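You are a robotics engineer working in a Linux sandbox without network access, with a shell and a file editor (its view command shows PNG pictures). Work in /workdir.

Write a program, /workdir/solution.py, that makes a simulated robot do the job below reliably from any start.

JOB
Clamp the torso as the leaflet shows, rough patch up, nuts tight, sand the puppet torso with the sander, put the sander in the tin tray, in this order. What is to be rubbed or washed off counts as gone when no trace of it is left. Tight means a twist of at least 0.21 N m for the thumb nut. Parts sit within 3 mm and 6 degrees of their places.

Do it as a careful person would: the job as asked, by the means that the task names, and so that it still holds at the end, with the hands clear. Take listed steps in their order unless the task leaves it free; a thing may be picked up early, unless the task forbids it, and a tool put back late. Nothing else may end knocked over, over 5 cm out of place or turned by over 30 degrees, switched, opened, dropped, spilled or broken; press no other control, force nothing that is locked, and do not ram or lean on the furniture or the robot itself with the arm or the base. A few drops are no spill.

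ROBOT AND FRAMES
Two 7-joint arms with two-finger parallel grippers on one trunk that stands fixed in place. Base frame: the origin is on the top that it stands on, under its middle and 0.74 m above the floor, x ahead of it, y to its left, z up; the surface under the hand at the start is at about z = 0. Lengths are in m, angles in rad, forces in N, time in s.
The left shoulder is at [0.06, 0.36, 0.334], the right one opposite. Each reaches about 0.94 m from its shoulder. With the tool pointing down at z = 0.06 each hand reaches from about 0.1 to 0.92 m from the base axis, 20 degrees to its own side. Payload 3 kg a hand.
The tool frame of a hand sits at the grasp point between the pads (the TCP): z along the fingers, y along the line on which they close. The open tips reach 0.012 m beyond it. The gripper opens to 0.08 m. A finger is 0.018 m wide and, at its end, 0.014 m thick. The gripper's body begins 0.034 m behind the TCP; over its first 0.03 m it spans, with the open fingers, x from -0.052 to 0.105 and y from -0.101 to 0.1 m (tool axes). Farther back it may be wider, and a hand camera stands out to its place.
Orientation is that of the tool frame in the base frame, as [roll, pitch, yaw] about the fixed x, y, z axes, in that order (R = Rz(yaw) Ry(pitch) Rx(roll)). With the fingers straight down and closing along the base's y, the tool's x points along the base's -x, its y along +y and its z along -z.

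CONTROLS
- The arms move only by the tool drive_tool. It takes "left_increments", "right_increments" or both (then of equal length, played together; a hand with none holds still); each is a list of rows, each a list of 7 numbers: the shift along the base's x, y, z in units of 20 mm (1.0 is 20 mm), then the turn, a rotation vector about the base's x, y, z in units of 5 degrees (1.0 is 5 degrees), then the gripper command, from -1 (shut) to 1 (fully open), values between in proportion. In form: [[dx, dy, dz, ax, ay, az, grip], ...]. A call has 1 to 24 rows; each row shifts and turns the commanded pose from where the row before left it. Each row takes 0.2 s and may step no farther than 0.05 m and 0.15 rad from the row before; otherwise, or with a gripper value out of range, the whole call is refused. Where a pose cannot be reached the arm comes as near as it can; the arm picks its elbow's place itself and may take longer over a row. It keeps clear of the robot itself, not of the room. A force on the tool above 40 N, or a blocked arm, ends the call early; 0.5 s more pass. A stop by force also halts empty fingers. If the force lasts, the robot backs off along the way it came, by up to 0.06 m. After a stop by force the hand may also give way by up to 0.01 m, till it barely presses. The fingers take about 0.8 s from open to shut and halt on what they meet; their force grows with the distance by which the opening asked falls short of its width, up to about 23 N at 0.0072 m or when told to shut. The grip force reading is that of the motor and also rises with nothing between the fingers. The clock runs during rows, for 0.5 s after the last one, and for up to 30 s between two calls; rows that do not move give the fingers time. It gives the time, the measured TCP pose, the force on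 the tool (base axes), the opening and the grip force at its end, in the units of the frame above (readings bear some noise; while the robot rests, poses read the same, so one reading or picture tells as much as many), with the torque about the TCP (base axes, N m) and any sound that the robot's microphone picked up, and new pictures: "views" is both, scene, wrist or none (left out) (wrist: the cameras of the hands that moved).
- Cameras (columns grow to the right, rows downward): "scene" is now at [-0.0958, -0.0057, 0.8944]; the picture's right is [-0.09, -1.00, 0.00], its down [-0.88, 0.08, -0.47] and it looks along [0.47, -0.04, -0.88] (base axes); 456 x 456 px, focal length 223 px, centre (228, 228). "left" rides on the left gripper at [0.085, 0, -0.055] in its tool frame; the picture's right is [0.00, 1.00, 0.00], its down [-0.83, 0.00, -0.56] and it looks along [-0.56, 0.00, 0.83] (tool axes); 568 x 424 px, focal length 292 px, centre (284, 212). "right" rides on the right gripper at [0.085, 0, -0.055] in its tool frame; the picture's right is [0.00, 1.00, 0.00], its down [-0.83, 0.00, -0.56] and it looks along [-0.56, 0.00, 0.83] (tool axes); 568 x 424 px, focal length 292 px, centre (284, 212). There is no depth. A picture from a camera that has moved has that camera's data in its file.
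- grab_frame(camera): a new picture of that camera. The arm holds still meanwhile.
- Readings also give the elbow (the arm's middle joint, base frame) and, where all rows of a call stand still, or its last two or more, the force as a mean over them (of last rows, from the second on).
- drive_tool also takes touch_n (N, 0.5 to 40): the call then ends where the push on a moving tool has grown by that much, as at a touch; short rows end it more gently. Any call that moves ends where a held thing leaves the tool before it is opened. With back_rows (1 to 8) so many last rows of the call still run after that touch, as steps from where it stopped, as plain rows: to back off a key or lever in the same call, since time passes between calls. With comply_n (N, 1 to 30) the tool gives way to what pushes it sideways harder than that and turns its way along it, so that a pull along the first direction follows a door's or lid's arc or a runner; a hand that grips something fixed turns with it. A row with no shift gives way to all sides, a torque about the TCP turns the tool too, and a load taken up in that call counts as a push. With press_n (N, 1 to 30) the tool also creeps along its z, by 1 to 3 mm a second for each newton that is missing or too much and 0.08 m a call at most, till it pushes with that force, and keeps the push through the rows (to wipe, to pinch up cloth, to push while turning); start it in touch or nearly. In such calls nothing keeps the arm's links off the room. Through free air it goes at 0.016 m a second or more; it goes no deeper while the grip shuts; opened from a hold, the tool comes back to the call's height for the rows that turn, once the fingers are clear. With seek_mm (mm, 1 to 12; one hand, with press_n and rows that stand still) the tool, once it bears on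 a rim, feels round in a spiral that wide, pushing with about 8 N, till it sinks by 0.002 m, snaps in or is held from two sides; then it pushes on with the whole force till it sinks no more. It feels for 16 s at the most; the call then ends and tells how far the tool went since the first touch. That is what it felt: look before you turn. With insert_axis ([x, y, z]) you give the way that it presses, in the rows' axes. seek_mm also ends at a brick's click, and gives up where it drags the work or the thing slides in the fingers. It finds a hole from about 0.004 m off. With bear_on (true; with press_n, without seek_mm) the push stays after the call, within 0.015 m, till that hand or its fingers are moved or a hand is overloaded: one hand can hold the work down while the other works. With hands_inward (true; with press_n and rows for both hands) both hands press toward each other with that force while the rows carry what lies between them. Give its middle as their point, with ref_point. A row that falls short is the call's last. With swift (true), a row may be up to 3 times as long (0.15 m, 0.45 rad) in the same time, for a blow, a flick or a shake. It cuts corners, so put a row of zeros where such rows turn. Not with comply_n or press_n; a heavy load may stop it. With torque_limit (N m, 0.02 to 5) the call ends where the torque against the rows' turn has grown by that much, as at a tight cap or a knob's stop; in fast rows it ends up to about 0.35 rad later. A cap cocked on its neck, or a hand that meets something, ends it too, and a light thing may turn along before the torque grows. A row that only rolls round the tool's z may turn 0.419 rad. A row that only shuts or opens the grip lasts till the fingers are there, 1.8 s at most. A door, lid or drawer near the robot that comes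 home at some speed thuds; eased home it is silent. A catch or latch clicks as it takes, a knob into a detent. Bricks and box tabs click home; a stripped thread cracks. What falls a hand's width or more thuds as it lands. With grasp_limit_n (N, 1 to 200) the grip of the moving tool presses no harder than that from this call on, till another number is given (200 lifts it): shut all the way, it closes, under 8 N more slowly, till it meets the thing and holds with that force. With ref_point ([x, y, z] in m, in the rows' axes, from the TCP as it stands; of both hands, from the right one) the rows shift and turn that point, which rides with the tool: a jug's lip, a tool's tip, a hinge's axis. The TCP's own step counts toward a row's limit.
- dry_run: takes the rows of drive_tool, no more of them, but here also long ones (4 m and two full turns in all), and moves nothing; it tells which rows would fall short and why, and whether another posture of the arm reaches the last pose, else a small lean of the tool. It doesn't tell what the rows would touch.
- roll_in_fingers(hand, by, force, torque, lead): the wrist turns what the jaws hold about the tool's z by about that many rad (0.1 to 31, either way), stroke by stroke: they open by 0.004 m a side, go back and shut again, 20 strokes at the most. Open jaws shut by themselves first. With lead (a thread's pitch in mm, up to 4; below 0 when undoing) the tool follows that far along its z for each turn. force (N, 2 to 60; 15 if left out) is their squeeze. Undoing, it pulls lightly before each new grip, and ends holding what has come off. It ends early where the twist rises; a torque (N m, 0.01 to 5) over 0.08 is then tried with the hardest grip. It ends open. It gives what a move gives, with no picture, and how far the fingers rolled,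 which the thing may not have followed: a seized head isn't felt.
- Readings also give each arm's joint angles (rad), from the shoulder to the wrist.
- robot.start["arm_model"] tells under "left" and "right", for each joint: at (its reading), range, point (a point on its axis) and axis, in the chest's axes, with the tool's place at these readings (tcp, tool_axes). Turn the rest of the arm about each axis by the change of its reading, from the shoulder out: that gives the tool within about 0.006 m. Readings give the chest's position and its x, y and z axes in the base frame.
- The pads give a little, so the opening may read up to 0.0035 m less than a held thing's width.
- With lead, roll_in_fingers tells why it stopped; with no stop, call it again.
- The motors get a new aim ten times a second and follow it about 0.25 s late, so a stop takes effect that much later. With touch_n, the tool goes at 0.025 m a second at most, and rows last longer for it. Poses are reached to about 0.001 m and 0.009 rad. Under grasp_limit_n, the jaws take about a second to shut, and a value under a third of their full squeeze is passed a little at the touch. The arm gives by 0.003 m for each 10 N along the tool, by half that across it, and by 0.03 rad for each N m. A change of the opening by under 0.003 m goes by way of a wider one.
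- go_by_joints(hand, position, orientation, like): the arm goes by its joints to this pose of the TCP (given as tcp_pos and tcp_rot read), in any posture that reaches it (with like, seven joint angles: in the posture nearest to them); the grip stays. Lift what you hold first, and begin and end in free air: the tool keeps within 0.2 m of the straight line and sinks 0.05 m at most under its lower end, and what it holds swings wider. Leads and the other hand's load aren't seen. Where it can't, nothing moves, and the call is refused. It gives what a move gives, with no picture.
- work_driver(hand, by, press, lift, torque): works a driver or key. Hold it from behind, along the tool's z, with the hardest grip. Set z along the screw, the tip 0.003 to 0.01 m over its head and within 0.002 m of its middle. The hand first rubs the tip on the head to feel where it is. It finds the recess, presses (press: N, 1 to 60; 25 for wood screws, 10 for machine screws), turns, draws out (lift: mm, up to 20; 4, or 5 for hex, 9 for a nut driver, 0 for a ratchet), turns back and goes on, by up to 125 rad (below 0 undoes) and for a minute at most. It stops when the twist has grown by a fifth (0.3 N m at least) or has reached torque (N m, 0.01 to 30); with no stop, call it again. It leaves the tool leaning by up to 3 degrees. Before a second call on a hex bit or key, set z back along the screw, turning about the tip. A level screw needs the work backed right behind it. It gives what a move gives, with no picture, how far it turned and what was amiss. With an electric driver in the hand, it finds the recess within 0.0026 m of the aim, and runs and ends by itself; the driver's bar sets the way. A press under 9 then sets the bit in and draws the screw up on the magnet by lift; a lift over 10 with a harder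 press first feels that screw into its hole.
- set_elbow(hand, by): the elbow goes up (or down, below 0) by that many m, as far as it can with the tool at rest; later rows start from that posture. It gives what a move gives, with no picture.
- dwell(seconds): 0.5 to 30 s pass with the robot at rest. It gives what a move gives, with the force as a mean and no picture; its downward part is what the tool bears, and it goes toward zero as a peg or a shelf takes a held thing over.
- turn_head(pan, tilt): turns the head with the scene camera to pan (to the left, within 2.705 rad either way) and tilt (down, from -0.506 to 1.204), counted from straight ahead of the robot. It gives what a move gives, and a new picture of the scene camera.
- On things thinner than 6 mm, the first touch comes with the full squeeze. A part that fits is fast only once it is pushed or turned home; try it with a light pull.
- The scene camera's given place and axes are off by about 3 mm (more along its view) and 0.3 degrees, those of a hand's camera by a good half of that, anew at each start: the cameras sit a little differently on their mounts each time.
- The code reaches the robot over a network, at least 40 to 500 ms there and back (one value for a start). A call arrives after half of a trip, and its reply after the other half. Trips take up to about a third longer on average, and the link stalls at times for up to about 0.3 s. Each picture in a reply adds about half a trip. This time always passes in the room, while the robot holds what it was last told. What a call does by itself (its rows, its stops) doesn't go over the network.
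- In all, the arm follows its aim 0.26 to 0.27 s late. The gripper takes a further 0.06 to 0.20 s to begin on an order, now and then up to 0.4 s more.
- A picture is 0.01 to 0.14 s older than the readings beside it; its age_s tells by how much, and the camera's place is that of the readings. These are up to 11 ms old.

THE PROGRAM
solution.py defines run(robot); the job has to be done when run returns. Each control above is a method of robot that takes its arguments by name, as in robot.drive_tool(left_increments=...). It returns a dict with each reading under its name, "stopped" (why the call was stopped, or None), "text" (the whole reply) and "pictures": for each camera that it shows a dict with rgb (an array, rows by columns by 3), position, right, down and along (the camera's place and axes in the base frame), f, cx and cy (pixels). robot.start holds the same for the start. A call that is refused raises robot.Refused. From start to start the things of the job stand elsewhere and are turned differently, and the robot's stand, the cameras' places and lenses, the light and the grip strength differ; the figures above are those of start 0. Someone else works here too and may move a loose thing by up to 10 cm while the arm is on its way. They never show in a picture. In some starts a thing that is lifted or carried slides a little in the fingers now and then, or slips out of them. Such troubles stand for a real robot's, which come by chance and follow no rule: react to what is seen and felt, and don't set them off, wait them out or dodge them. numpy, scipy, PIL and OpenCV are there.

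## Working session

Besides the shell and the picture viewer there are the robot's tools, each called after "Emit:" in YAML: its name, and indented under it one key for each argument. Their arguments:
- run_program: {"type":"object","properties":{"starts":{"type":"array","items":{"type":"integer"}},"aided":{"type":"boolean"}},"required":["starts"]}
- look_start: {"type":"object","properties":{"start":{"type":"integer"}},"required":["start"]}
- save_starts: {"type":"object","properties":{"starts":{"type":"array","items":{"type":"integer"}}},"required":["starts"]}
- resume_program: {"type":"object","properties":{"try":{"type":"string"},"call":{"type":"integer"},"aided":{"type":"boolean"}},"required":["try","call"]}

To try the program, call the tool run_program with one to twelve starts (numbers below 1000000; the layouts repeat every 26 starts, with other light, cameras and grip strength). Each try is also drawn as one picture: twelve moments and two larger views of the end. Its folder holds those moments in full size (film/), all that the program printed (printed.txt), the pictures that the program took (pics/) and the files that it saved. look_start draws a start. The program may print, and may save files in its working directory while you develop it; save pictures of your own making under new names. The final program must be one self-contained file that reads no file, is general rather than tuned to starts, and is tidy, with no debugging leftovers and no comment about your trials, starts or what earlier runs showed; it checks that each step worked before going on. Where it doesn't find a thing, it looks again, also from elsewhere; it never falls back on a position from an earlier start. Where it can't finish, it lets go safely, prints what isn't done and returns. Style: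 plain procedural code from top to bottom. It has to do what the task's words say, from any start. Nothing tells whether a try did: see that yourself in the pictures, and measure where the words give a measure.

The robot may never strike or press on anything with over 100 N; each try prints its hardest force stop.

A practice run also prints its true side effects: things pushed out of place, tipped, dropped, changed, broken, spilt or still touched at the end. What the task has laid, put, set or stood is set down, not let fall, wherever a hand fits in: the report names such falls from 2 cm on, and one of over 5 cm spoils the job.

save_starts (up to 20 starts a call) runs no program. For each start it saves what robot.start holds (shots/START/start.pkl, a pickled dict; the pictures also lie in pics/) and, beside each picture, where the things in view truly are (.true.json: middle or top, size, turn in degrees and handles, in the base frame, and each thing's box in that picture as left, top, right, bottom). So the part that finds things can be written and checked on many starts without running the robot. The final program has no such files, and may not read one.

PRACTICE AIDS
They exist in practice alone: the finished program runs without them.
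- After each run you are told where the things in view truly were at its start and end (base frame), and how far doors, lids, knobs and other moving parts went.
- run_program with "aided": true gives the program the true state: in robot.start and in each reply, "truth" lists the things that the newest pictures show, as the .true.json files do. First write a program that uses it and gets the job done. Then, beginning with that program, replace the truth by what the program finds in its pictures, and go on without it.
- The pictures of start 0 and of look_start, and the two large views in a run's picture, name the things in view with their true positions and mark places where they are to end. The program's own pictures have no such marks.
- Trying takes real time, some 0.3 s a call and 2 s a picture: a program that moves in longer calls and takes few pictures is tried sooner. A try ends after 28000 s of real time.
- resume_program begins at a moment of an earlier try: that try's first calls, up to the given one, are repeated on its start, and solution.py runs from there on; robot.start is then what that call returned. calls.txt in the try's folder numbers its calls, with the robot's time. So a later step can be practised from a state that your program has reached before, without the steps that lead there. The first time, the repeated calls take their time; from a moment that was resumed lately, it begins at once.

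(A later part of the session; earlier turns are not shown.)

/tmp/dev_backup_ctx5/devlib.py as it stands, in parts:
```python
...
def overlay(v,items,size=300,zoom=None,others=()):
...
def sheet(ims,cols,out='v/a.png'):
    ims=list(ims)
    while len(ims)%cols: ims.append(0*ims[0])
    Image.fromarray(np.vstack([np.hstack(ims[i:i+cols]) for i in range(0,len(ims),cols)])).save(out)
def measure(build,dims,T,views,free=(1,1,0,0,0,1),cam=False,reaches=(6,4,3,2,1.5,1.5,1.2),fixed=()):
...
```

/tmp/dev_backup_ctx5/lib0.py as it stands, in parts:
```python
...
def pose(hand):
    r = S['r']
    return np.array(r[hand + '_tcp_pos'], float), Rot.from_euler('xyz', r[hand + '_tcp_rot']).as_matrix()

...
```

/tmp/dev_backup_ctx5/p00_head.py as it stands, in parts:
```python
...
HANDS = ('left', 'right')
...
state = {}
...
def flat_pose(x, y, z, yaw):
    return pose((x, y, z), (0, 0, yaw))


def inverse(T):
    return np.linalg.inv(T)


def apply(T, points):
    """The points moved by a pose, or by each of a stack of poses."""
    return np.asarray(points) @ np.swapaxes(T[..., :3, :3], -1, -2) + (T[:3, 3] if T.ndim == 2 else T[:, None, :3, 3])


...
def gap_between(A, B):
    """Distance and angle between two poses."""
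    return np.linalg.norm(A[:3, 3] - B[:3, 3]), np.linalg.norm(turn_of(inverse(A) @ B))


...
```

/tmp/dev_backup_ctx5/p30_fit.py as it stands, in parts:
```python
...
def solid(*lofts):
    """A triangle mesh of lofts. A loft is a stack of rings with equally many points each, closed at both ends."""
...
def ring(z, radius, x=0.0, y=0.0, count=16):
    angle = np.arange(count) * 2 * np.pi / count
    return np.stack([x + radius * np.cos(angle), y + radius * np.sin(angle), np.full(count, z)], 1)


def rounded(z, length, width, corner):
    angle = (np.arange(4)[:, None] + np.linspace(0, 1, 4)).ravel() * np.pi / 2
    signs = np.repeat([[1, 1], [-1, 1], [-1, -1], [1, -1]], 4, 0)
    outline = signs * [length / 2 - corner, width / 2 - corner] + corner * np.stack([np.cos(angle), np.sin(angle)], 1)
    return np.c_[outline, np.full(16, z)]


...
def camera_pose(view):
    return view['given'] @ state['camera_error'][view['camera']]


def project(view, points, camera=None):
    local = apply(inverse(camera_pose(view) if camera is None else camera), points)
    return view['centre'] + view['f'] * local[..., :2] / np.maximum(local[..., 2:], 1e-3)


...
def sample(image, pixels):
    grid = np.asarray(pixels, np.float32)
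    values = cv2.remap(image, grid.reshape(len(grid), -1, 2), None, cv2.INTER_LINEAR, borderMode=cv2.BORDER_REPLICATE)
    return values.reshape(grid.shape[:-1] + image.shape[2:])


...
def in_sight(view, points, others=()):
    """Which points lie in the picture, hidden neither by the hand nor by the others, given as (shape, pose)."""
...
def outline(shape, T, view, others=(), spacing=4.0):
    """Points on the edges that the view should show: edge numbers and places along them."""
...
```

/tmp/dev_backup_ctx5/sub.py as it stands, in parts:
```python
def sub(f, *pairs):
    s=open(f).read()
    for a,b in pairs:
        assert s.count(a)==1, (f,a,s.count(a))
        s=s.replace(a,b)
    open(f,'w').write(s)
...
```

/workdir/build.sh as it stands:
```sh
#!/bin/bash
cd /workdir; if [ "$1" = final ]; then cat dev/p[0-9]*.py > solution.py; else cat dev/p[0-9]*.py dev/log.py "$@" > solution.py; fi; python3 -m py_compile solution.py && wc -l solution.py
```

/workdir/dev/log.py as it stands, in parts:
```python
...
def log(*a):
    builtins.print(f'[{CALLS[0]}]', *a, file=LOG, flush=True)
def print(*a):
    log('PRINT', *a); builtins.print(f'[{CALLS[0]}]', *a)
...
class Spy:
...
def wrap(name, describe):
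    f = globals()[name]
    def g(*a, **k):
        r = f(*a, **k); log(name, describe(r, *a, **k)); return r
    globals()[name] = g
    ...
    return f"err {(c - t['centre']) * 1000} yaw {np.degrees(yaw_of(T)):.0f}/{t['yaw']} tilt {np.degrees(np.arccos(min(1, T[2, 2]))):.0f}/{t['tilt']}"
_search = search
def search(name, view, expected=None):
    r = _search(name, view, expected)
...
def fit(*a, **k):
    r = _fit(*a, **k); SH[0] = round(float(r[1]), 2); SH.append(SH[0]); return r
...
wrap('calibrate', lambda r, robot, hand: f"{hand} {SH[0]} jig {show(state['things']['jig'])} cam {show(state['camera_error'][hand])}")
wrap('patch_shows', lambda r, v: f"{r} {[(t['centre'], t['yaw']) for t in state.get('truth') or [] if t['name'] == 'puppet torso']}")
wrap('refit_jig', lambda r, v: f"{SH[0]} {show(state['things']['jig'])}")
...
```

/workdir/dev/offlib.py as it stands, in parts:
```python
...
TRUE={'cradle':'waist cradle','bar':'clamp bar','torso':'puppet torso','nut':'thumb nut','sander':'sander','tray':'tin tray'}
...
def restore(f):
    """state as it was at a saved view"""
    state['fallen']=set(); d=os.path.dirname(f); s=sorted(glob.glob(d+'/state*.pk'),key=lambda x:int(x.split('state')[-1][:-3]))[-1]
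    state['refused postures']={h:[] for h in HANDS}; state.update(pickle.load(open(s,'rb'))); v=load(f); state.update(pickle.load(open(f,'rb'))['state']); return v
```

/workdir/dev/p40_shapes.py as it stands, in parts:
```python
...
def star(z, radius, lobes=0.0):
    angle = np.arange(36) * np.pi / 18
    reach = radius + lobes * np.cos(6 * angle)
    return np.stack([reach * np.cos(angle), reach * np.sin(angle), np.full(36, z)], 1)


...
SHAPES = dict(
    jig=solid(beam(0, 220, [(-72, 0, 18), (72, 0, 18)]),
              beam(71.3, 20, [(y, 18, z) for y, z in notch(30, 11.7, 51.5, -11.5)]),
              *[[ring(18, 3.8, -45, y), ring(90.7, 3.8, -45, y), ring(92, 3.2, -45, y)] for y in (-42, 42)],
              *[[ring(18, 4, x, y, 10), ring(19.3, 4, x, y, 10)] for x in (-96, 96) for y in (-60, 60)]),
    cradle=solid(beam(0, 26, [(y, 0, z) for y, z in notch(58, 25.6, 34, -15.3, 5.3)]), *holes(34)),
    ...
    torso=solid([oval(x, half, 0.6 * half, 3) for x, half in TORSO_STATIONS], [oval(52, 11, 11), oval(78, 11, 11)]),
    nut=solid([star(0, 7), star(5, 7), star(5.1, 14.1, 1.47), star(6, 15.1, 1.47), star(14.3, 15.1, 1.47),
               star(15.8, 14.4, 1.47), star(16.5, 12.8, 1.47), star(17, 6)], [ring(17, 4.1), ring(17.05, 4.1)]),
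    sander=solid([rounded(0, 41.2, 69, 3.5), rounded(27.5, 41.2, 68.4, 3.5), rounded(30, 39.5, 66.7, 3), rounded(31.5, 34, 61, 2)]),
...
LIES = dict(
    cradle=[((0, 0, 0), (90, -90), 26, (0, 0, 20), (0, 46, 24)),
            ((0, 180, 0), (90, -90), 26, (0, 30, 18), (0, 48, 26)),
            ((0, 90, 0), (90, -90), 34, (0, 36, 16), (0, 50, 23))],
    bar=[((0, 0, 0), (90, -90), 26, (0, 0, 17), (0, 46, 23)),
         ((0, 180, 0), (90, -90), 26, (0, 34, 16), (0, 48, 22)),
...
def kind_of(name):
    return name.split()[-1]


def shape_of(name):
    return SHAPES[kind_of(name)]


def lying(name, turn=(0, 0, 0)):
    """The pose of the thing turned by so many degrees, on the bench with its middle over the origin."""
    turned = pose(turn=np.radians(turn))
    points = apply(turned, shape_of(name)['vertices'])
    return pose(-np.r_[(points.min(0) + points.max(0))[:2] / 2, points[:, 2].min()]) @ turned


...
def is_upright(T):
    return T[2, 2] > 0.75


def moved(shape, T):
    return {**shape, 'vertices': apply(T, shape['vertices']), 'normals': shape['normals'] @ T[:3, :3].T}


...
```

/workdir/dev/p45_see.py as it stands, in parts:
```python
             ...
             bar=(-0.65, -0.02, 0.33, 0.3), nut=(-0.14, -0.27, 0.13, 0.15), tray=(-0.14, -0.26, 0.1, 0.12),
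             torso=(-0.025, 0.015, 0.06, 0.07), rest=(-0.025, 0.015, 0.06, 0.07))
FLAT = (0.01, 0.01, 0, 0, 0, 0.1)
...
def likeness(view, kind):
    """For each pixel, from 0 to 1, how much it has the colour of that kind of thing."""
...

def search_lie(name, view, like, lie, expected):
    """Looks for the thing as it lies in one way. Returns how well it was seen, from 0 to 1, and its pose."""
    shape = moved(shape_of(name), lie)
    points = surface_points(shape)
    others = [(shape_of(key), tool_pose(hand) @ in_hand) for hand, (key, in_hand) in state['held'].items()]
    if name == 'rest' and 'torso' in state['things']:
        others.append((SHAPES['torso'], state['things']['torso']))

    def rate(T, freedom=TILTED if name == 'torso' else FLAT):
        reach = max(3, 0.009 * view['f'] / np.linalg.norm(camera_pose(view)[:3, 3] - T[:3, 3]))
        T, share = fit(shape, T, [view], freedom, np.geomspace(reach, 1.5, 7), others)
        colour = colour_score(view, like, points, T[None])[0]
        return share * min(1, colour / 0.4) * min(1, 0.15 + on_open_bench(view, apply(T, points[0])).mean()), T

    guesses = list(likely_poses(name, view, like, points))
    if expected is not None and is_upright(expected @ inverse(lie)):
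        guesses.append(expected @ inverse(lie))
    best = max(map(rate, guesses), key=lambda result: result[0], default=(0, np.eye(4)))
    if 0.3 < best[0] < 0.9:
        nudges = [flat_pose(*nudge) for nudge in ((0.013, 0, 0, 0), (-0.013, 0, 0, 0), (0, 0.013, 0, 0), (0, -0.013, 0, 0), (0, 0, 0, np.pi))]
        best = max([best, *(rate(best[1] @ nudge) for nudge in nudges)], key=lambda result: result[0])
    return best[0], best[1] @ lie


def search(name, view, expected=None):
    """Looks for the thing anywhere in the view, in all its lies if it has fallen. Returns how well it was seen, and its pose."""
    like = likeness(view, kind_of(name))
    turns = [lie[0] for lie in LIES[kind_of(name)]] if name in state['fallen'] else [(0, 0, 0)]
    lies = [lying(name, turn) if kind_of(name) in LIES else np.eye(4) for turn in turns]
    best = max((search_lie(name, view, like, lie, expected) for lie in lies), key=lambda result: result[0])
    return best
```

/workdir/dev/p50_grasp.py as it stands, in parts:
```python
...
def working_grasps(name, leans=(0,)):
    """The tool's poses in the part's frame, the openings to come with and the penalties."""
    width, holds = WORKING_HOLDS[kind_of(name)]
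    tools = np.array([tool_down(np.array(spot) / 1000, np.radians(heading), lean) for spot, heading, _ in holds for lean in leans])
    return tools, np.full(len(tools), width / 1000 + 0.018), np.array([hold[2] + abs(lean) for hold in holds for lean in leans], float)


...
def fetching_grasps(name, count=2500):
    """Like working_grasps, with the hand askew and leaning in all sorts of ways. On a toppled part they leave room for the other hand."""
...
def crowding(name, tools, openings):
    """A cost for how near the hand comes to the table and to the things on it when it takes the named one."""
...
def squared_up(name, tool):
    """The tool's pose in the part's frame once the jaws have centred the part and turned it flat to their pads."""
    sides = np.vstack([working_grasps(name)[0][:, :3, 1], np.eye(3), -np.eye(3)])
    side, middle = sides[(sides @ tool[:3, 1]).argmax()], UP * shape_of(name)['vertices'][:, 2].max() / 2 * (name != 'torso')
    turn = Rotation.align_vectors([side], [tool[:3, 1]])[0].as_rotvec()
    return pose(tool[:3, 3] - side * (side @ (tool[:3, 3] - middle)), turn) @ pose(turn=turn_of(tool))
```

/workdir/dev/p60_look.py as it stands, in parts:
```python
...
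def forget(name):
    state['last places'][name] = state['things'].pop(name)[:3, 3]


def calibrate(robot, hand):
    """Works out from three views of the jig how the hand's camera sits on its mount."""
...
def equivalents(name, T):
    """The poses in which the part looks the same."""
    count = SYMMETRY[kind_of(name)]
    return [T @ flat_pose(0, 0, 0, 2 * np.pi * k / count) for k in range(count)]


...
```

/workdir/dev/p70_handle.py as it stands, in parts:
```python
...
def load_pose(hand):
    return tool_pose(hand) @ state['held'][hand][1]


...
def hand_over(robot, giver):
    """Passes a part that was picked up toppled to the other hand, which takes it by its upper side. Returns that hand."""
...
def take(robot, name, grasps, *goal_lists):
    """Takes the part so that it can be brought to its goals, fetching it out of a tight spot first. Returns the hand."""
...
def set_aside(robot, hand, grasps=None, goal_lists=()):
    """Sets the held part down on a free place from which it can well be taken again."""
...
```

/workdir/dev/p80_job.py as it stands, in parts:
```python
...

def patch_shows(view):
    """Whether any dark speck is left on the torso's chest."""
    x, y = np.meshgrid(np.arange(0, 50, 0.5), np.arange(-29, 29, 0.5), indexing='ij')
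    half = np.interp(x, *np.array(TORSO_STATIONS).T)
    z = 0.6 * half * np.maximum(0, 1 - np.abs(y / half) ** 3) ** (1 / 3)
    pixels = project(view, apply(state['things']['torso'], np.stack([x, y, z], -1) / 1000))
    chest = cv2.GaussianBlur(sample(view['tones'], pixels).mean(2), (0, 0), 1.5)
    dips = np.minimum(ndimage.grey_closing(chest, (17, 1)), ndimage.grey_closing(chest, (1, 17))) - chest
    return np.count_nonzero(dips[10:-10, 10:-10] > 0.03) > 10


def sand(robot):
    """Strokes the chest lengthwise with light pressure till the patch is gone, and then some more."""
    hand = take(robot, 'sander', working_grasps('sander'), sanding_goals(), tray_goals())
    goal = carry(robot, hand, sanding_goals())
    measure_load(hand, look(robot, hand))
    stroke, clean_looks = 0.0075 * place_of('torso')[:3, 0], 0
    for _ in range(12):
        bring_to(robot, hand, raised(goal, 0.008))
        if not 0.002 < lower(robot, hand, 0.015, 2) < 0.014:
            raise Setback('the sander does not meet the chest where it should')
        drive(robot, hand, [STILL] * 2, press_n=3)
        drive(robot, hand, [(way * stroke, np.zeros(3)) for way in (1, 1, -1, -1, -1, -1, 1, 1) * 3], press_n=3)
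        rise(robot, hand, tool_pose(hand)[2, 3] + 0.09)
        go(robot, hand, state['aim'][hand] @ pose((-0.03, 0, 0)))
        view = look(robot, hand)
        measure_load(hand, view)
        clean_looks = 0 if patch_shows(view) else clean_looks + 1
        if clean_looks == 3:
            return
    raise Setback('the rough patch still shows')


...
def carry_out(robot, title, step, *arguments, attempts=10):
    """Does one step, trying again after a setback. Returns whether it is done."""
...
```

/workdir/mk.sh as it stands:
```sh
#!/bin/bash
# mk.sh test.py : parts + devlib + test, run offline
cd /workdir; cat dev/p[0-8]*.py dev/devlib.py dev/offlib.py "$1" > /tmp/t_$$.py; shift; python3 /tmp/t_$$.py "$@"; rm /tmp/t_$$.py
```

```bash
cd /workdir; cat > dev/topple.py <<'EOF'
def topple(robot, name, k):
    """dev only: lays the part down in its k-th lie"""
    global handing_costs
    kind = kind_of(name); lie = LIES[kind][k]; keepT = state['things'][name]; others = dict(state['things'])
    state['things'] = {name: flat_pose(0.35, 0.1, 0, 0.7) @ lying(name, lie[0])}
    tools, op, pen = fetching_grasps(name); pen = pen + 3 * crowding(name, state['things'][name] @ tools, op)
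    G = squared_up(name, tools[pen.argmin()]); Ks, c = handing_costs(name, G[None], lie[2] / 1000); K = Ks[c.argmin()]
    state['things'] = others
    for h in HANDS:
        if h not in state['calibrated']: calibrate(robot, h)
    w = LIES[kind][0][2] / 1000
    Ks = np.array([E @ K for E in equivalents(name, np.eye(4))]); Gs = [E @ G for E in equivalents(name, np.eye(4))]
    hand = take(robot, name, (Ks, np.full(len(Ks), w + 0.018), np.zeros(len(Ks))))
    i = np.argmin([sum(gap_between(T, inverse(state['held'][hand][1]))) for T in Ks])
    E = equivalents(name, np.eye(4))[i]
    state['held'][hand] = name, state['held'][hand][1] @ E
    old, first = handing_costs, LIES[kind][0]
    handing_costs = lambda *a: (G[None], np.zeros((1, 1))); LIES[kind][0] = (*first[:2], lie[2], *first[3:])
    try: hand = hand_over(robot, hand)
    finally: handing_costs = old; LIES[kind][0] = first
    set_aside(robot, hand)
    state['fallen'].add(name); forget(name)
wrap('handing_costs', lambda r, *a: f'{r[1].min():.1f}')
EOF
cat > dev/r9.py <<'EOF'
def run(robot):
    robot = Spy(robot)
    restore(robot, '/workdir/runs/042_start0/state16.pk')
    try:
        for n, k in (('cradle', 2), ('sander', 1), ('first nut', 1), ('torso', 1), ('bar', 1)):
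            carry_out(robot, f'topple {n}', topple, n, k, attempts=2)
            carry_out(robot, f'find {n}', find, [n], attempts=1)
        carry_out(robot, 'end', park_both)
    except Exception: print(traceback.format_exc())
EOF
./build.sh dev/topple.py dev/r9.py
```

```text
1801 solution.py
```

Emit:
resume_program:
  try: "042_start0"
  call: 16
  aided: true

```text
start 0: the program ran to its end; ended at 612 s after 330 calls; force stops 0; side effects: none; picture: runs/052_start0/film.png
truly, at the start (base frame, m): waist cradle middle [0.262, 0.109, 0.017], turned -71.0 degrees; puppet torso middle [0.419, 0.271, 0.031], turned -96.0 degrees; clamp bar middle [0.151, -0.12, 0.013], turned 132.0 degrees; thumb nut middle [0.195, 0.037, 0.009], turned -43.0 degrees; thumb nut middle [0.197, -0.289, 0.009], turned 11.0 degrees; sander middle [0.24, -0.214, 0.016], turned 145.0 degrees; jig tray top [0.386, -0.406, 0.004], turned -67.0 degrees; leaflet middle [0.623, -0.128, 0.133], turned -98.0 degrees; tin tray middle [0.386, -0.406, 0.009], turned -67.0 degrees; torso rest middle [0.419, 0.272, 0.014], turned -96.0 degrees
truly, at the end (base frame, m): waist cradle middle [0.329, 0.163, 0.013], turned -150.0 degrees; puppet torso middle [0.194, 0.12, 0.023], turned 106.0 degrees; clamp bar middle [0.381, -0.246, 0.013], turned 52.0 degrees; thumb nut middle [0.536, 0.295, 0.009], turned 140.0 degrees; thumb nut middle [0.197, -0.289, 0.009], turned 11.0 degrees; sander middle [0.25, 0.149, 0.016], turned 15.0 degrees; jig tray top [0.386, -0.406, 0.004], turned -67.0 degrees
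[180] Setback in "find sander": not found: sander
```

```bash
cd /workdir; grep -v "go_by\|drive" runs/052_start0/log.txt | grep -v "\] v0" | cut -c1-200; grep -c REFUSED runs/052_start0/log.txt; grep -A14 "load first nut" runs/052_start0/log.txt | sed -n 1,45p | cut -c1-170
```

```text
[0] ===== topple cradle t 24.6 cpu 1
[0] handing_costs 0.0
[0] handing_costs 0.1
[11] calibrate left 0.81 jig [348.6 -54.4   0. ] r[ -0.   -0.  -99.4] cam [-1.4 -0.1 -0.2] r[0.1 0.1 0.1]
[28] calibrate right 0.88 jig [349.9 -54.8   0. ] r[ -0.   -0.  -99.5] cam [ 0.6 -0.2  1.8] r[-0.1  0.1  0. ]
[28] best_grasp cradle n=2 cost 0.6 right
[32] search cradle 0.99 [262.3 108.2   0. ] r[  0.    0.  108.5] err [ 0.3 -0.8  0. ] yaw 109/-71.0 tilt 0/0
[41] load cradle True 2 1.0 moved [-0.7 -0.4 -0.3] r[0.1 0.2 0.4] err [ 0.2 -0.1 -0.2] yaw 108/-71.0 tilt 0/0
[45] load cradle True 2 0.97 moved [1.1 0.8 0.3] r[-0.  -0.2 -0.1] err [ 0.  -0.7  0.1] yaw -115/66.0 tilt 24/24
[54] best_grasp cradle n=4 cost inf left
[54] best_grasp cradle n=4 cost inf left
[54] best_grasp cradle n=4 cost inf left
[54] best_grasp cradle n=4 cost inf left
[54] best_grasp cradle n=4 cost inf left
[54] best_grasp cradle n=4 cost inf left
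[54] best_grasp cradle n=4 cost inf left
[54] best_grasp cradle n=4 cost inf left
[62] load cradle True 2 0.95 moved [-0.3  0.5 -0.2] r[-0.3 -0.2 -0.1] err [-0.6  0.2  0.4] yaw -178/-82.0 tilt 90/90
[66] ===== find cradle t 135.9 cpu 17
[71] search cradle 0.94 [313.5 154.4  13. ] r[-23.5  87.8  23.5] 
[71] ===== topple sander t 144.6 cpu 19
[71] handing_costs 0.0
[71] handing_costs 0.0
[71] best_grasp sander n=2 cost 3.4 left
[78] search sander 0.82 [ 239.3 -214.2    0. ] r[  0.    0.  144.5] err [-0.7 -0.2 -0.3] yaw 145/145.0 tilt 0/0
[87] load sander True 2 0.98 moved [-2.   0.9 -0. ] r[ 0.1  1.  -0.1] err [ 0.2  1.1 -0.1] yaw -35/145.0 tilt 1/0
[94] load sander True 51 1.0 moved [ 3.1 -0.7 -1.4] r[-0.1 -1.7 -0. ] err [-1.3  0.6 -0.2] yaw 169/-11.0 tilt 93/92
[103] best_grasp sander n=2 cost inf left
[103] best_grasp sander n=2 cost inf left
[103] best_grasp sander n=2 cost inf left
[103] best_grasp sander n=2 cost inf left
[103] best_grasp sander n=2 cost inf left
[103] best_grasp sander n=2 cost inf left
[103] best_grasp sander n=2 cost inf left
[103] best_grasp sander n=2 cost inf left
[112] load sander True 51 1.0 moved [0.2 0.2 0. ] r[ 0.2 -4.3  0.6] err [ 0.4 -1.1  1.4] yaw -148/33.0 tilt 176/179
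[116] ===== find sander t 228.8 cpu 32
[180] PRINT Setback in "find sander": not found: sander
[180] ===== topple first nut t 338.3 cpu 55
[180] handing_costs 4.9
[180] handing_costs 4.9
[180] best_grasp first nut n=6 cost 0.5 right
[186] search first nut 0.95 [195.   36.2   0. ] r[  0.    0.  165.9] err [ 0.  -0.8 -0.5] yaw 166/-43.0 tilt 0/0
[195] load first nut True 15 0.95 moved [ 0. -0. -0.] r[-0. -0.  0.] err [-0.1  0.3 -0.4] yaw -13/-44.0 tilt 0/0
[202] load first nut True 15 0.94 moved [ 0. -0. -0.] r[-0. -0.  0.] err [-0.9  0.2  0.3] yaw 174/178.0 tilt 97/97
[212] best_grasp first nut n=6 cost inf left
[212] best_grasp first nut n=6 cost inf left
[212] best_grasp first nut n=6 cost inf left
[212] best_grasp first nut n=6 cost inf left
[212] best_grasp first nut n=6 cost inf left
[212] best_grasp first nut n=6 cost inf left
[212] best_grasp first nut n=6 cost inf left
[212] best_grasp first nut n=6 cost inf left
[222] load first nut True 15 0.68 moved [0.1 0.  5.4] r[-0.  0. -0.] err [ 0.6 -0.5 -5.7] yaw 110/140.0 tilt 180/180
[226] ===== find first nut t 424.8 cpu 69
[229] search first nut 0.97 [534.8 295.6   0. ] r[  -0.   -0. -128.] 
[229] ===== topple torso t 428.1 cpu 71
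[229] handing_costs 2.2
[229] handing_costs 2.4
[229] best_grasp torso n=1 cost 0.8 left
[235] search torso 0.98 [417.3 271.6  31.5] r[ -1.1  -1.4 -95.7] err [-1.7  0.6  0.5] yaw -96/-96.0 tilt 2/1
[244] load torso True 2 0.95 moved [0.2 0.9 0.2] r[-1.4 -0.5 -0.4] err [-0.7  0.2 -0.1] yaw -95/-95.0 tilt 1/1
[250] load torso True 2 0.93 moved [-0.6 -0.5 -0.8] r[ 0.1 -0.2 -0.1] err [-1.3  0.8 -0.1] yaw -3/-3.0 tilt 96/96
[260] best_grasp torso n=2 cost inf left
[260] best_grasp torso n=2 cost inf left
[260] best_grasp torso n=2 cost inf left
[260] best_grasp torso n=2 cost inf left
[260] best_grasp torso n=2 cost inf left
[260] best_grasp torso n=2 cost inf left
[260] best_grasp torso n=2 cost inf left
[260] best_grasp torso n=2 cost inf left
[269] load torso True 51 0.89 moved [ 0.9 -0.2 -1.7] r[0.  0.1 0.2] err [ 0.3 -1.6  0.9] yaw 98/98.0 tilt 180/180
[273] ===== find torso t 512.2 cpu 84
[277] search torso 0.98 [195.  119.7  22.7] r[-106.8 -141.9   -4.2] 
[277] ===== topple bar t 517.2 cpu 87
[277] handing_costs 0.0
[277] handing_costs 0.0
[277] best_grasp bar n=2 cost 0.5 left
[288] search bar 1.0 [ 150.  -119.6    0. ] r[  0.    0.  131.3] err [-1.   0.4  0. ] yaw 131/132.0 tilt 0/0
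[297] load bar True 2 1.0 moved [-1.2 -0.5  0.3] r[0.4 0.2 0.1] err [-1.6 -0.1 -0.8] yaw 131/132.0 tilt 1/0
[302] load bar True 2 1.0 moved [1.3 1.3 0.1] r[ 0.  -0.2 -0.1] err [ 0.6 -0.1 -0.2] yaw -150/-147.0 tilt 82/82
[312] best_grasp bar n=4 cost inf left
[312] best_grasp bar n=4 cost inf left
[312] best_grasp bar n=4 cost inf left
[312] best_grasp bar n=4 cost inf left
[312] best_grasp bar n=4 cost inf left
[312] best_grasp bar n=4 cost inf left
[312] best_grasp bar n=4 cost inf left
[312] best_grasp bar n=4 cost inf left
[320] load bar True 51 0.92 moved [-0.6 -0.   1.1] r[-0.4  0.   0.2] err [ 0.9 -0.2 -0.5] yaw 52/52.0 tilt 180/180
[324] ===== find bar t 602.9 cpu 99
[328] search bar 0.95 [ 382. -247.    0.] r[ 0.   0.  51.7] 
[328] ===== end t 606.9 cpu 100
0
[195] load first nut True 15 0.95 moved [ 0. -0. -0.] r[-0. -0.  0.] err [-0.1  0.3 -0.4] yaw -13/-44.0 tilt 0/0
[202] v032 right
[202] load first nut True 15 0.94 moved [ 0. -0. -0.] r[-0. -0.  0.] err [-0.9  0.2  0.3] yaw 174/178.0 tilt 97/97
[207]   drive l  [440.   81.2 251.9] F [-0.2  0.7  0.2] gap 48.0  
[208]   drive l {'touch_n': 5} [427.  -46.9 239.2] F [-0.9  0.2 -0.3] gap 48.0  
[210]   drive l  [428.1 -47.  238. ] F [ 1.8 -0.6  0.4] gap 30.3  
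[211]   drive r  [426.9 -63.6 237.2] F [ 0.8 -0.3 -0.8] gap 45.1  
[212]   drive r  [ 412.7 -193.   221.9] F [0.7 0.1 0.7] gap 45.1  
[212] best_grasp first nut n=6 cost inf left
[212] best_grasp first nut n=6 cost inf left
[212] best_grasp first nut n=6 cost inf left
[212] best_grasp first nut n=6 cost inf left
[212] best_grasp first nut n=6 cost inf left
[212] best_grasp first nut n=6 cost inf left
[212] best_grasp first nut n=6 cost inf left
[212] best_grasp first nut n=6 cost inf left
[222] v033 left
[222] load first nut True 15 0.68 moved [0.1 0.  5.4] r[-0.  0. -0.] err [ 0.6 -0.5 -5.7] yaw 110/140.0 tilt 180/180
[223]   go_by l  [537.6 295.3  48.1] F [0.5 0.2 0.7] gap 30.6  
[224]   drive l {'touch_n': 3} [536.1 294.9  17.5] F [-0.4  0.3  0.6] gap 30.6 stopped in row 12 (left hand): TOUCH 
[225]   drive l  [536.1 294.9  17.4] F [-0.1  0.7 -0.4] gap 44.7  
[226]   drive l  [536.1 298.1 140.1] F [-0.1  0.6 -0.3] gap 44.7  
[226] ===== find first nut t 424.8 cpu 69
[229] v034 left
[229] search first nut 0.97 [534.8 295.6   0. ] r[  -0.   -0. -128.] 
[229] ===== topple torso t 428.1 cpu 71
[229] handing_costs 2.2
[229] handing_costs 2.4
[229] best_grasp torso n=1 cost 0.8 left
[233]   drive l  [418.  301.4 159.5] F [ 0.6 -1.   0.2] gap 76.2  
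[235] v035 left
[235] search torso 0.98 [417.3 271.6  31.5] r[ -1.1  -1.4 -95.7] err [-1.7  0.6  0.5] yaw -96/-96.0 tilt 2/1
```

View /workdir/runs/052_start0/film.png

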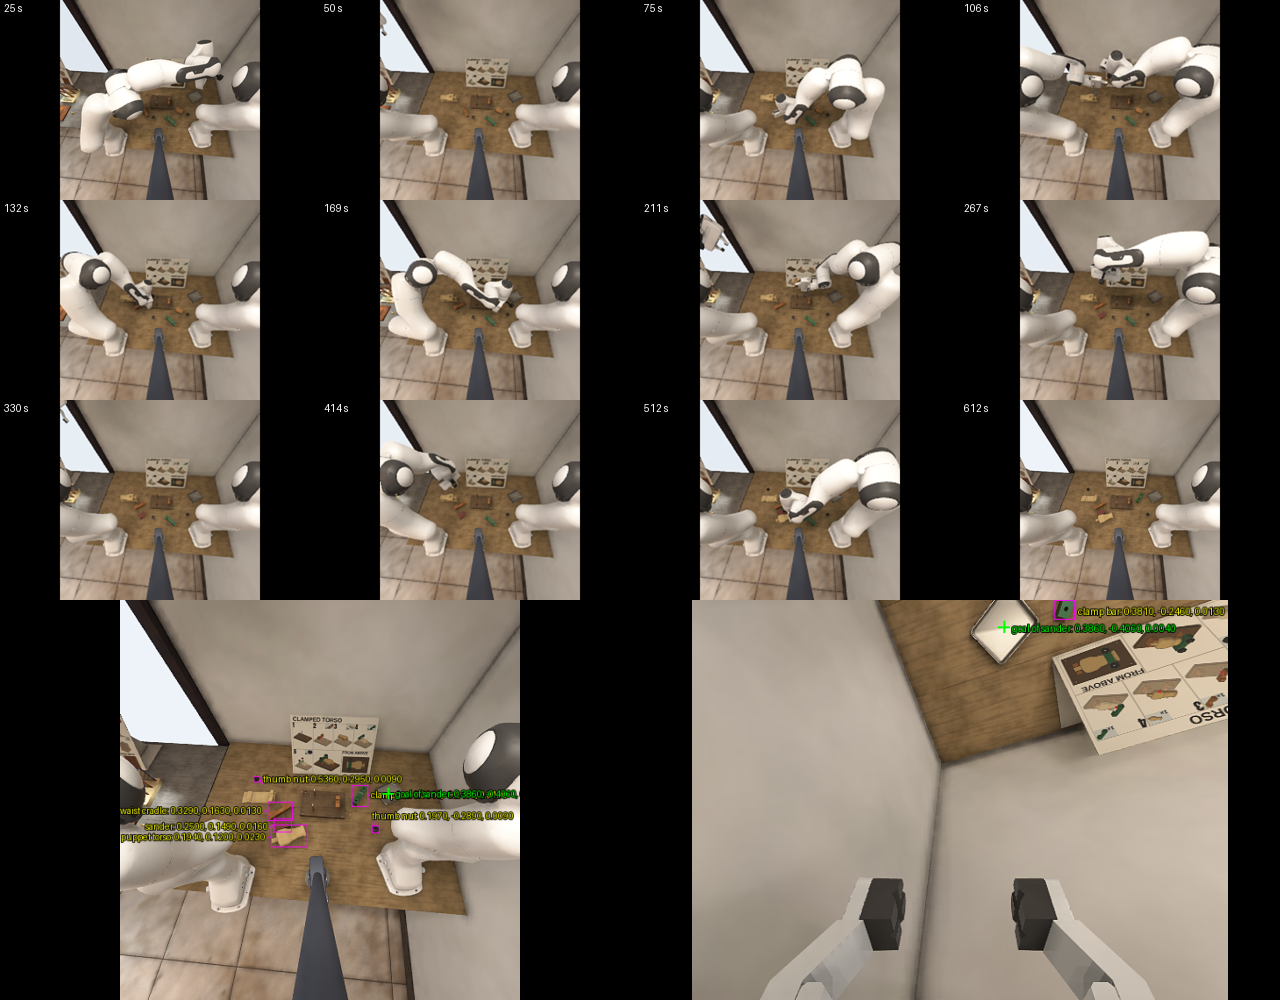

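```bash
cd /workdir; grep "\] v0" runs/052_start0/log.txt | tr '\n' ' '; cat > dev/crop.py <<'EOF'
import sys
# crop.py cols size_mm file:truthname[:index] ...
ims=[]
for a in sys.argv[3:]:
    f,n,*i=a.split(':'); v=restore(f); L=[t for t in v['truth'] if t['name']==TRUE[n]]
    L.sort(key=lambda t:-t['tilt']); t=L[int(i[0]) if i else 0]
    P=np.array(t['centre']); c=project(v,P[None])[0]; d=np.linalg.norm(camera_pose(v)[:3,3]-P); z=400/(float(sys.argv[2])/1000*(0.4 if n=='nut' else 1)*v['f']/d)
    M=np.array([[-z,0,200+z*c[0]],[0,-z,200+z*c[1]]])
    im=cv2.warpAffine(v['rgb'],M,(400,400),flags=cv2.INTER_CUBIC); im=(255*(im/255.)**0.75).astype('u1')
    cv2.putText(im,f"{f.split('/')[-1][:-4]} d={d:.2f} tilt {t['tilt']}",(4,14),0,0.45,(255,0,0),1); ims.append(im)
sheet(ims,int(sys.argv[1]))
EOF
R=runs/052_start0; ./mk.sh dev/crop.py 3 170 $R/v017.pkl:sander $R/v018.pkl:sander $R/v033.pkl:nut $R/v034.pkl:nut $R/v040.pkl:torso $R/v046.pkl:bar
```

```text
[5] v001 left [8] v002 left [11] v003 left [22] v004 right [25] v005 right [28] v006 right [32] v007 right [35] v008 right [41] v009 right [45] v010 right [62] v011 left [71] v012 left [78] v013 left [81] v014 left [87] v015 left [94] v016 left [112] v017 right [120] v018 right [123] v019 right [129] v020 right [133] v021 right [138] v022 right [143] v023 right [149] v024 right [160] v025 left [165] v026 left [170] v027 left [180] v028 right [186] v029 right [189] v030 right [195] v031 right [202] v032 right [222] v033 left [229] v034 left [235] v035 left [238] v036 left [244] v037 left [250] v038 left [269] v039 right [277] v040 right [288] v041 left [291] v042 left [297] v043 left [302] v044 left [320] v045 right [328] v046 right 
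```

View /workdir/v/a.png

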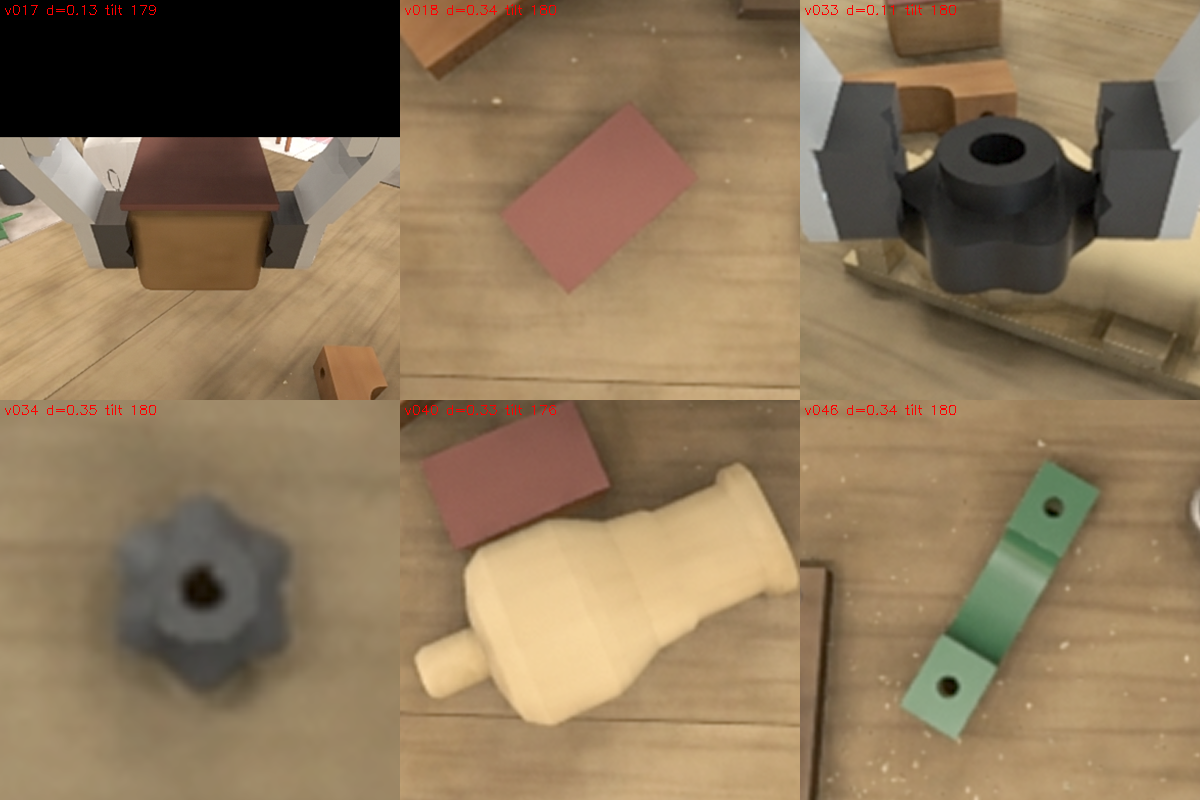

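```bash
cd /workdir; cat > dev/t41.py <<'EOF'
np.set_printoptions(precision=3,suppress=True)
def nut(hr,hz,cz,ez,R,lobe,tz):
    return solid([star(0,hr),star(hz,hr),star(hz+0.1,hr+0.3,0.1),star(cz,R-1,lobe),star(ez,R,lobe),star(tz,R,lobe),star(15.8,R-0.7,lobe),star(16.5,R-2.3,lobe),star(17,6)],[ring(17,4.1),ring(17.05,4.1)],[ring(-0.05,4.1),ring(0,4.1)])
d=dict(hr=8.8,hz=4,cz=6.5,ez=7.5,R=15.1,lobe=1.47,tz=14.3)
ims=[]
for f,off in (('runs/052_start0/v033.pkl',0),('runs/050_start18/v047.pkl',0),('runs/050_start18/v046.pkl',0)):
    v=restore(f); T=load_pose(v['camera'])
    T=max((fit(nut(**d),T@flat_pose(0,0,0,y),[v],(0.002,0.002,0.002,0.02,0.02,0.3)) for y in (0,0.26,0.52,0.78)),key=lambda r:r[1])[0]
    ims.append(overlay(v,[(nut(**d),T)],400))
    e,T=measure(nut,d,T,[v],free=(1,1,1,1,1,1),fixed=('R','lobe','tz'))
    ims.append(overlay(v,[(nut(**e),T)],400))
def sander(pw,pl,pt,w,l):
    return solid([rounded(0,pw,pl,0.3),rounded(pt,pw,pl,0.3)],[rounded(pt,w,l,3.5),rounded(27.5,w,l-0.6,3.5),rounded(30,w-1.7,l-2.3,3),rounded(31.5,w-7.2,l-8,2)])
d=dict(pw=43,pl=71,pt=1.5,w=41.2,l=69)
for fs,turn in ((['runs/052_start0/v018.pkl','runs/052_start0/v019.pkl','runs/052_start0/v022.pkl'],(0,180,0)),(['runs/050_start16/v116.pkl','runs/050_start16/v117.pkl'],(0,90,0))):
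    vs=[restore(f) for f in fs]; t=[t for t in vs[0]['truth'] if t['name']=='sander'][0]; print(t)
    L=lying('sander',turn)
    T=max((fit(moved(sander(**d),L),flat_pose(*t['centre'][:2],0,np.radians(t['yaw'])+y),vs,FLAT) for y in (0,np.pi)),key=lambda r:r[1])[0]
    e,T=measure(lambda **k:moved(sander(**k),L),d,T,vs,fixed=('pt',))
    ims+=[overlay(v,[(moved(sander(**e),L),T)],400) for v in vs]
    if turn[1]==180:
        for v in vs+[restore('runs/052_start0/v040.pkl')]:
            logs=np.log(cv2.GaussianBlur(v['rgb'].astype(np.float32),(0,0),0.7)+4); tint=-np.diff(logs)
            b=np.median(tint[likeness(v,'bench')>0.5],0); print(sample(tint,project(v,apply(T,[(0,0,0.0315)])))-b)
sheet(ims,3)
EOF
./mk.sh dev/t41.py
```

```text
{'hr': 8.98, 'hz': 4.98, 'cz': 5.59, 'ez': 6.53, 'R': 15.1, 'lobe': 1.47, 'tz': 14.3} pose [0.536 0.296 0.138] [-102.4   -147.634    0.235] med 0.17 share 0.95
{'hr': 8.18, 'hz': 3.87, 'cz': 5.81, 'ez': 7.0, 'R': 15.1, 'lobe': 1.47, 'tz': 14.3} pose [0.34  0.067 0.121] [ 0.765  0.245 76.227] med 0.21 share 0.9
{'hr': 7.39, 'hz': 4.0, 'cz': 6.1, 'ez': 7.87, 'R': 15.1, 'lobe': 1.47, 'tz': 14.3} pose [ 0.38  -0.321  0.121] [ -0.7    -0.337 164.604] med 0.2 share 0.94
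{'name': 'sander', 'centre': [0.222, 0.138, 0.016], 'size': [0.042, 0.07, 0.032], 'yaw': 34.0, 'tilt': 180, 'foot_top_z': [0.0, 0.032]}
{'pw': 41.66, 'pl': 69.98, 'pt': 1.5, 'w': 41.64, 'l': 70.35} pose [0.223 0.139 0.   ] [  -0.      -0.    -146.387] med 0.28 share 0.98
[[ 0.29  -0.205]]
[[ 0.286 -0.216]]
[[ 0.287 -0.211]]
[[-0.05 -0.02]]
{'name': 'sander', 'centre': [0.323, 0.142, 0.021], 'size': [0.042, 0.07, 0.032], 'yaw': -38.0, 'tilt': 91, 'foot_top_z': [0.0, 0.042]}
{'pw': 49.13, 'pl': 74.71, 'pt': 1.5, 'w': 39.72, 'l': 70.06} pose [0.324 0.14  0.   ] [  0.      0.    -38.145] med 0.32 share 0.75
```

View /workdir/v/a.png

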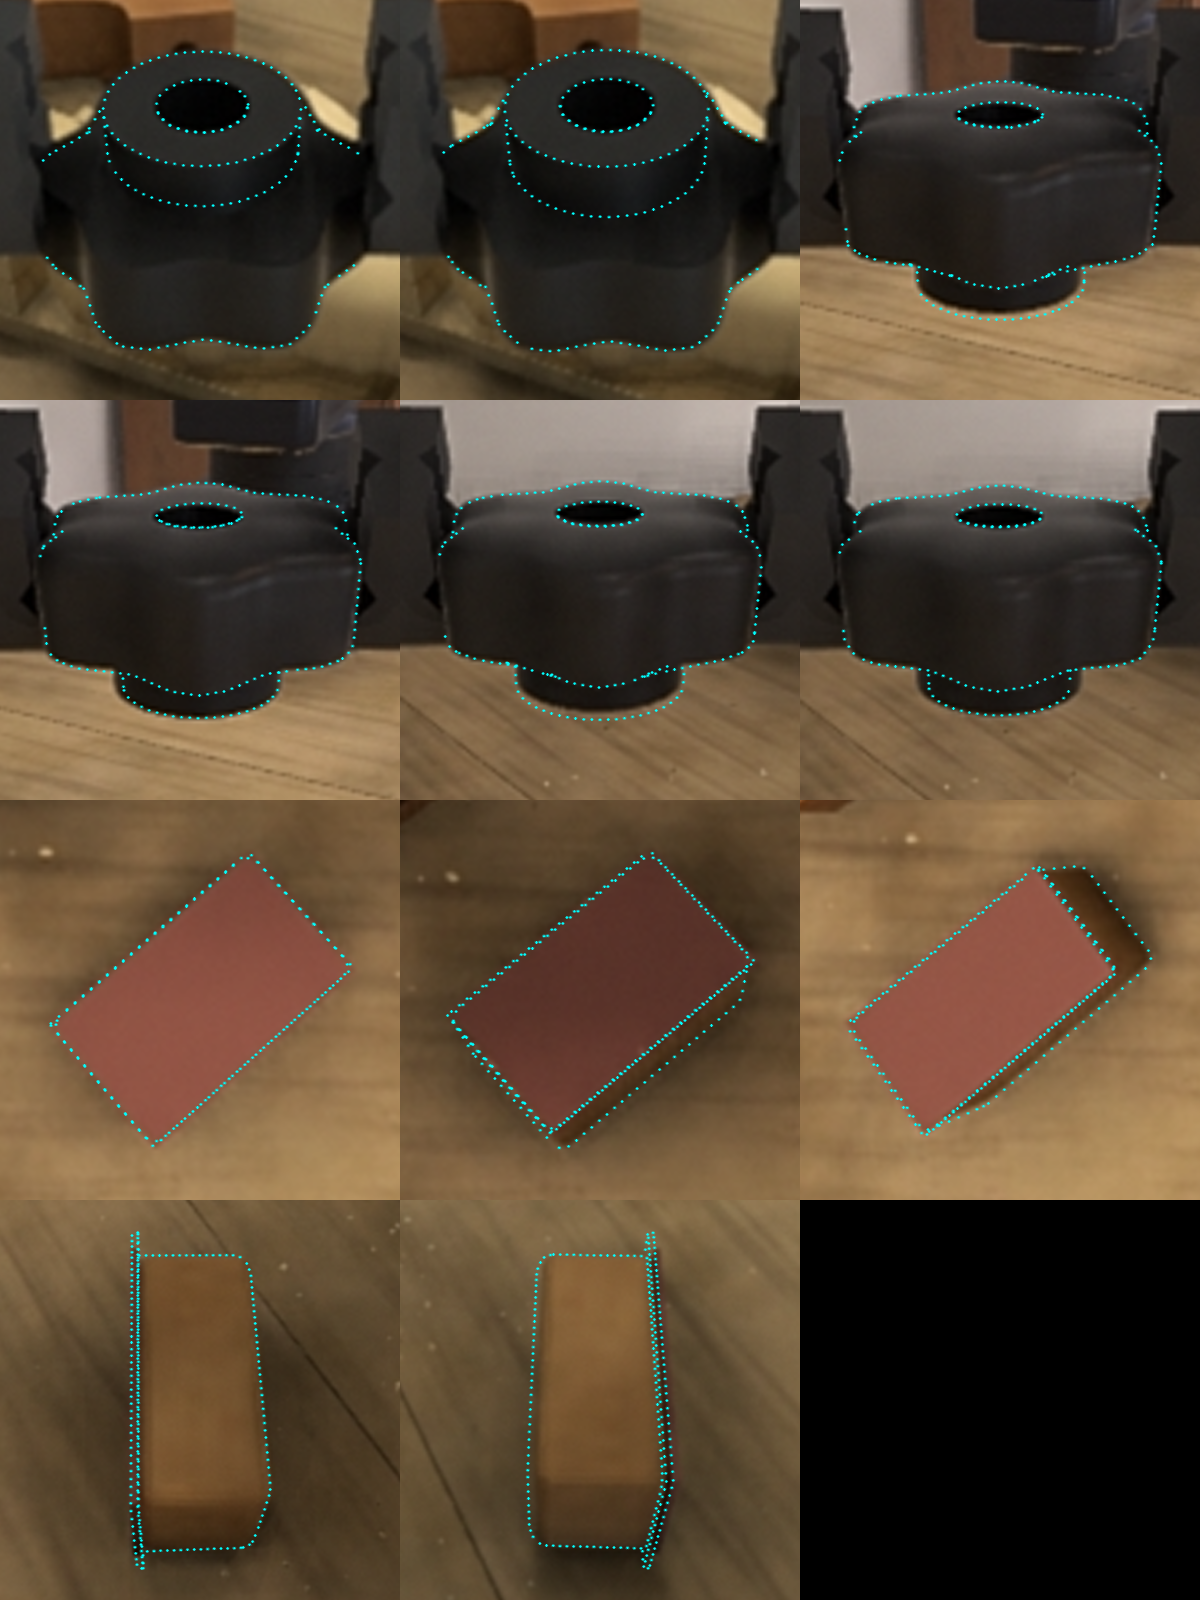

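```bash
cd /workdir; cat > /tmp/e5.py <<'EOF'
exec(open('dev/sub.py').read())
sub('dev/p40_shapes.py',
("""star(0, 7), star(5, 7), star(5.1, 14.1, 1.47), star(6, 15.1, 1.47), star(14.3, 15.1, 1.47),
               star(15.8, 14.4, 1.47), star(16.5, 12.8, 1.47), star(17, 6)], [ring(17, 4.1), ring(17.05, 4.1)]),""",
"""star(0.3, 8.8), star(4.8, 8.8), star(5.7, 14.1, 1.47), star(6.7, 15.1, 1.47), star(14.3, 15.1, 1.47),
               star(15.8, 14.4, 1.47), star(16.5, 12.8, 1.47), star(17, 6)], *[[ring(z, 4.1), ring(z + 0.05, 4.1)] for z in (0, 17)]),"""))
s=open('dev/p40_shapes.py').read().replace("((0, 90, 0)", "((0, -90, 0)"); open('dev/p40_shapes.py','w').write(s)
s=open('dev/p80_job.py').read(); a=s.index('def patch_shows'); b=s.index('def sand(robot)'); patch=s[a:b]
open('dev/p80_job.py','w').write((s[:a]+s[b:]).replace("patch_shows(view)", "patch_shows(view, state['things']['torso'])"))
patch=patch.replace('patch_shows(view)','patch_shows(view, torso)').replace("state['things']['torso']",'torso')
sub('dev/p45_see.py',
("rest=(-0.025, 0.015, 0.06, 0.07))", "rest=(-0.025, 0.015, 0.06, 0.07), paper=(0.29, -0.21, 0.12, 0.12))"),
("def search_lie(", patch+'''def sole_redness(view, sander):
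    """How red the view is where it should show the sander's paper."""
    points = apply(sander, [(x, y, 0.0007) for x in np.linspace(-0.0205, 0.0205, 9) for y in np.linspace(-0.034, 0.034, 15)])
    points = points[in_sight(view, points, [(SHAPES['sander'], sander)])]
    return (sample(view['tones'], project(view, points)) @ [1, -2, 1]).mean() if len(points) else -0.1


def is_other_way_round(name, view, T):
    """The sander and the torso keep their outlines when turned over, but the paper and the patch give it away."""
    if name == 'sander':
        return sole_redness(view, T) < sole_redness(view, T @ pose((0, 0, 0.0315), (np.pi, 0, 0)))
    if name == 'torso' and abs(T[2, 2]) > 0.75:
        return patch_shows(view, T if is_upright(T) else T @ pose(turn=(np.pi, 0, 0))) != is_upright(T)
    return False


def search_lie('''),
("""        return share * min(1, colour / 0.4)""", """        if name in state['fallen'] and is_other_way_round(name, view, T @ lie):
            share *= 0.7
        return share * min(1, colour / 0.4)"""),
("""    like = likeness(view, kind_of(name))
    turns = [lie[0] for lie in LIES[kind_of(name)]] if name in state['fallen'] else [(0, 0, 0)]
    lies = [lying(name, turn) if kind_of(name) in LIES else np.eye(4) for turn in turns]
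    best = max((search_lie(name, view, like, lie, expected) for lie in lies), key=lambda result: result[0])
    return best
""", """    like = likeness(view, kind_of(name))
    if name not in state['fallen']:
        return search_lie(name, view, like, lying(name) if name == 'torso' else np.eye(4), expected)
    if name == 'sander':
        like = np.maximum(like, likeness(view, 'paper'))
    found = [search_lie(name, view, like, lying(name, lie[0]), expected) for lie in LIES[kind_of(name)]]
    return max(found, key=lambda result: (result[0] - 0.5) * len(outline(shape_of(name), result[1], view)[0]) if result[0] > 0.5 else result[0] - 1)
"""))
sub('dev/log.py', ("lambda r, v: f\"{r} {[(t['centre'], t['yaw'])", "lambda r, v, T: f\"{r} {[(t['centre'], t['yaw'])"),
("wrap('patch_shows',", "_ps = patch_shows\ndef patch_shows(v, T):\n    r = _ps(v, T)\n    if 'bar' in state['things'] and state['things']['bar'][2, 3] > 0.04: log('patch_shows', r, [(t['centre'], t['yaw']) for t in state.get('truth') or [] if t['name'] == 'puppet torso'])\n    return r\n(0,"),
("_search = search\n", "_sl = search_lie\ndef search_lie(name, view, like, lie, expected):\n    r = _sl(name, view, like, lie, expected)\n    if name in state['fallen'] and r[0] > 0.4: log('   lie', lie[2, :3], round(float(r[0]), 2), len(outline(shape_of(name), r[1], view)[0]))\n    return r\n_search = search\n"))
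EOF
python3 /tmp/e5.py; cat > dev/r9.py <<'EOF'
def run(robot):
    robot = Spy(robot)
    restore(robot, '/workdir/runs/052_start0/state328.pk')
    def upright(robot, n):
        set_aside(robot, take(robot, n, working_grasps(n)))
    try:
        for n in ('sander', 'cradle', 'first nut', 'torso', 'bar'):
            state['last places'].setdefault(n, state['things'].get(n, np.eye(4))[:3, 3])
        carry_out(robot, 'find', find, ['sander'], attempts=1)
        for n in ('cradle', 'torso', 'sander', 'first nut', 'bar'):
            forget(n)
            carry_out(robot, f'upright {n}', upright, n, attempts=3)
        carry_out(robot, 'end', park_both)
    except Exception: print(traceback.format_exc())
EOF
./build.sh dev/topple.py dev/r9.py
```

```text
1836 solution.py
```

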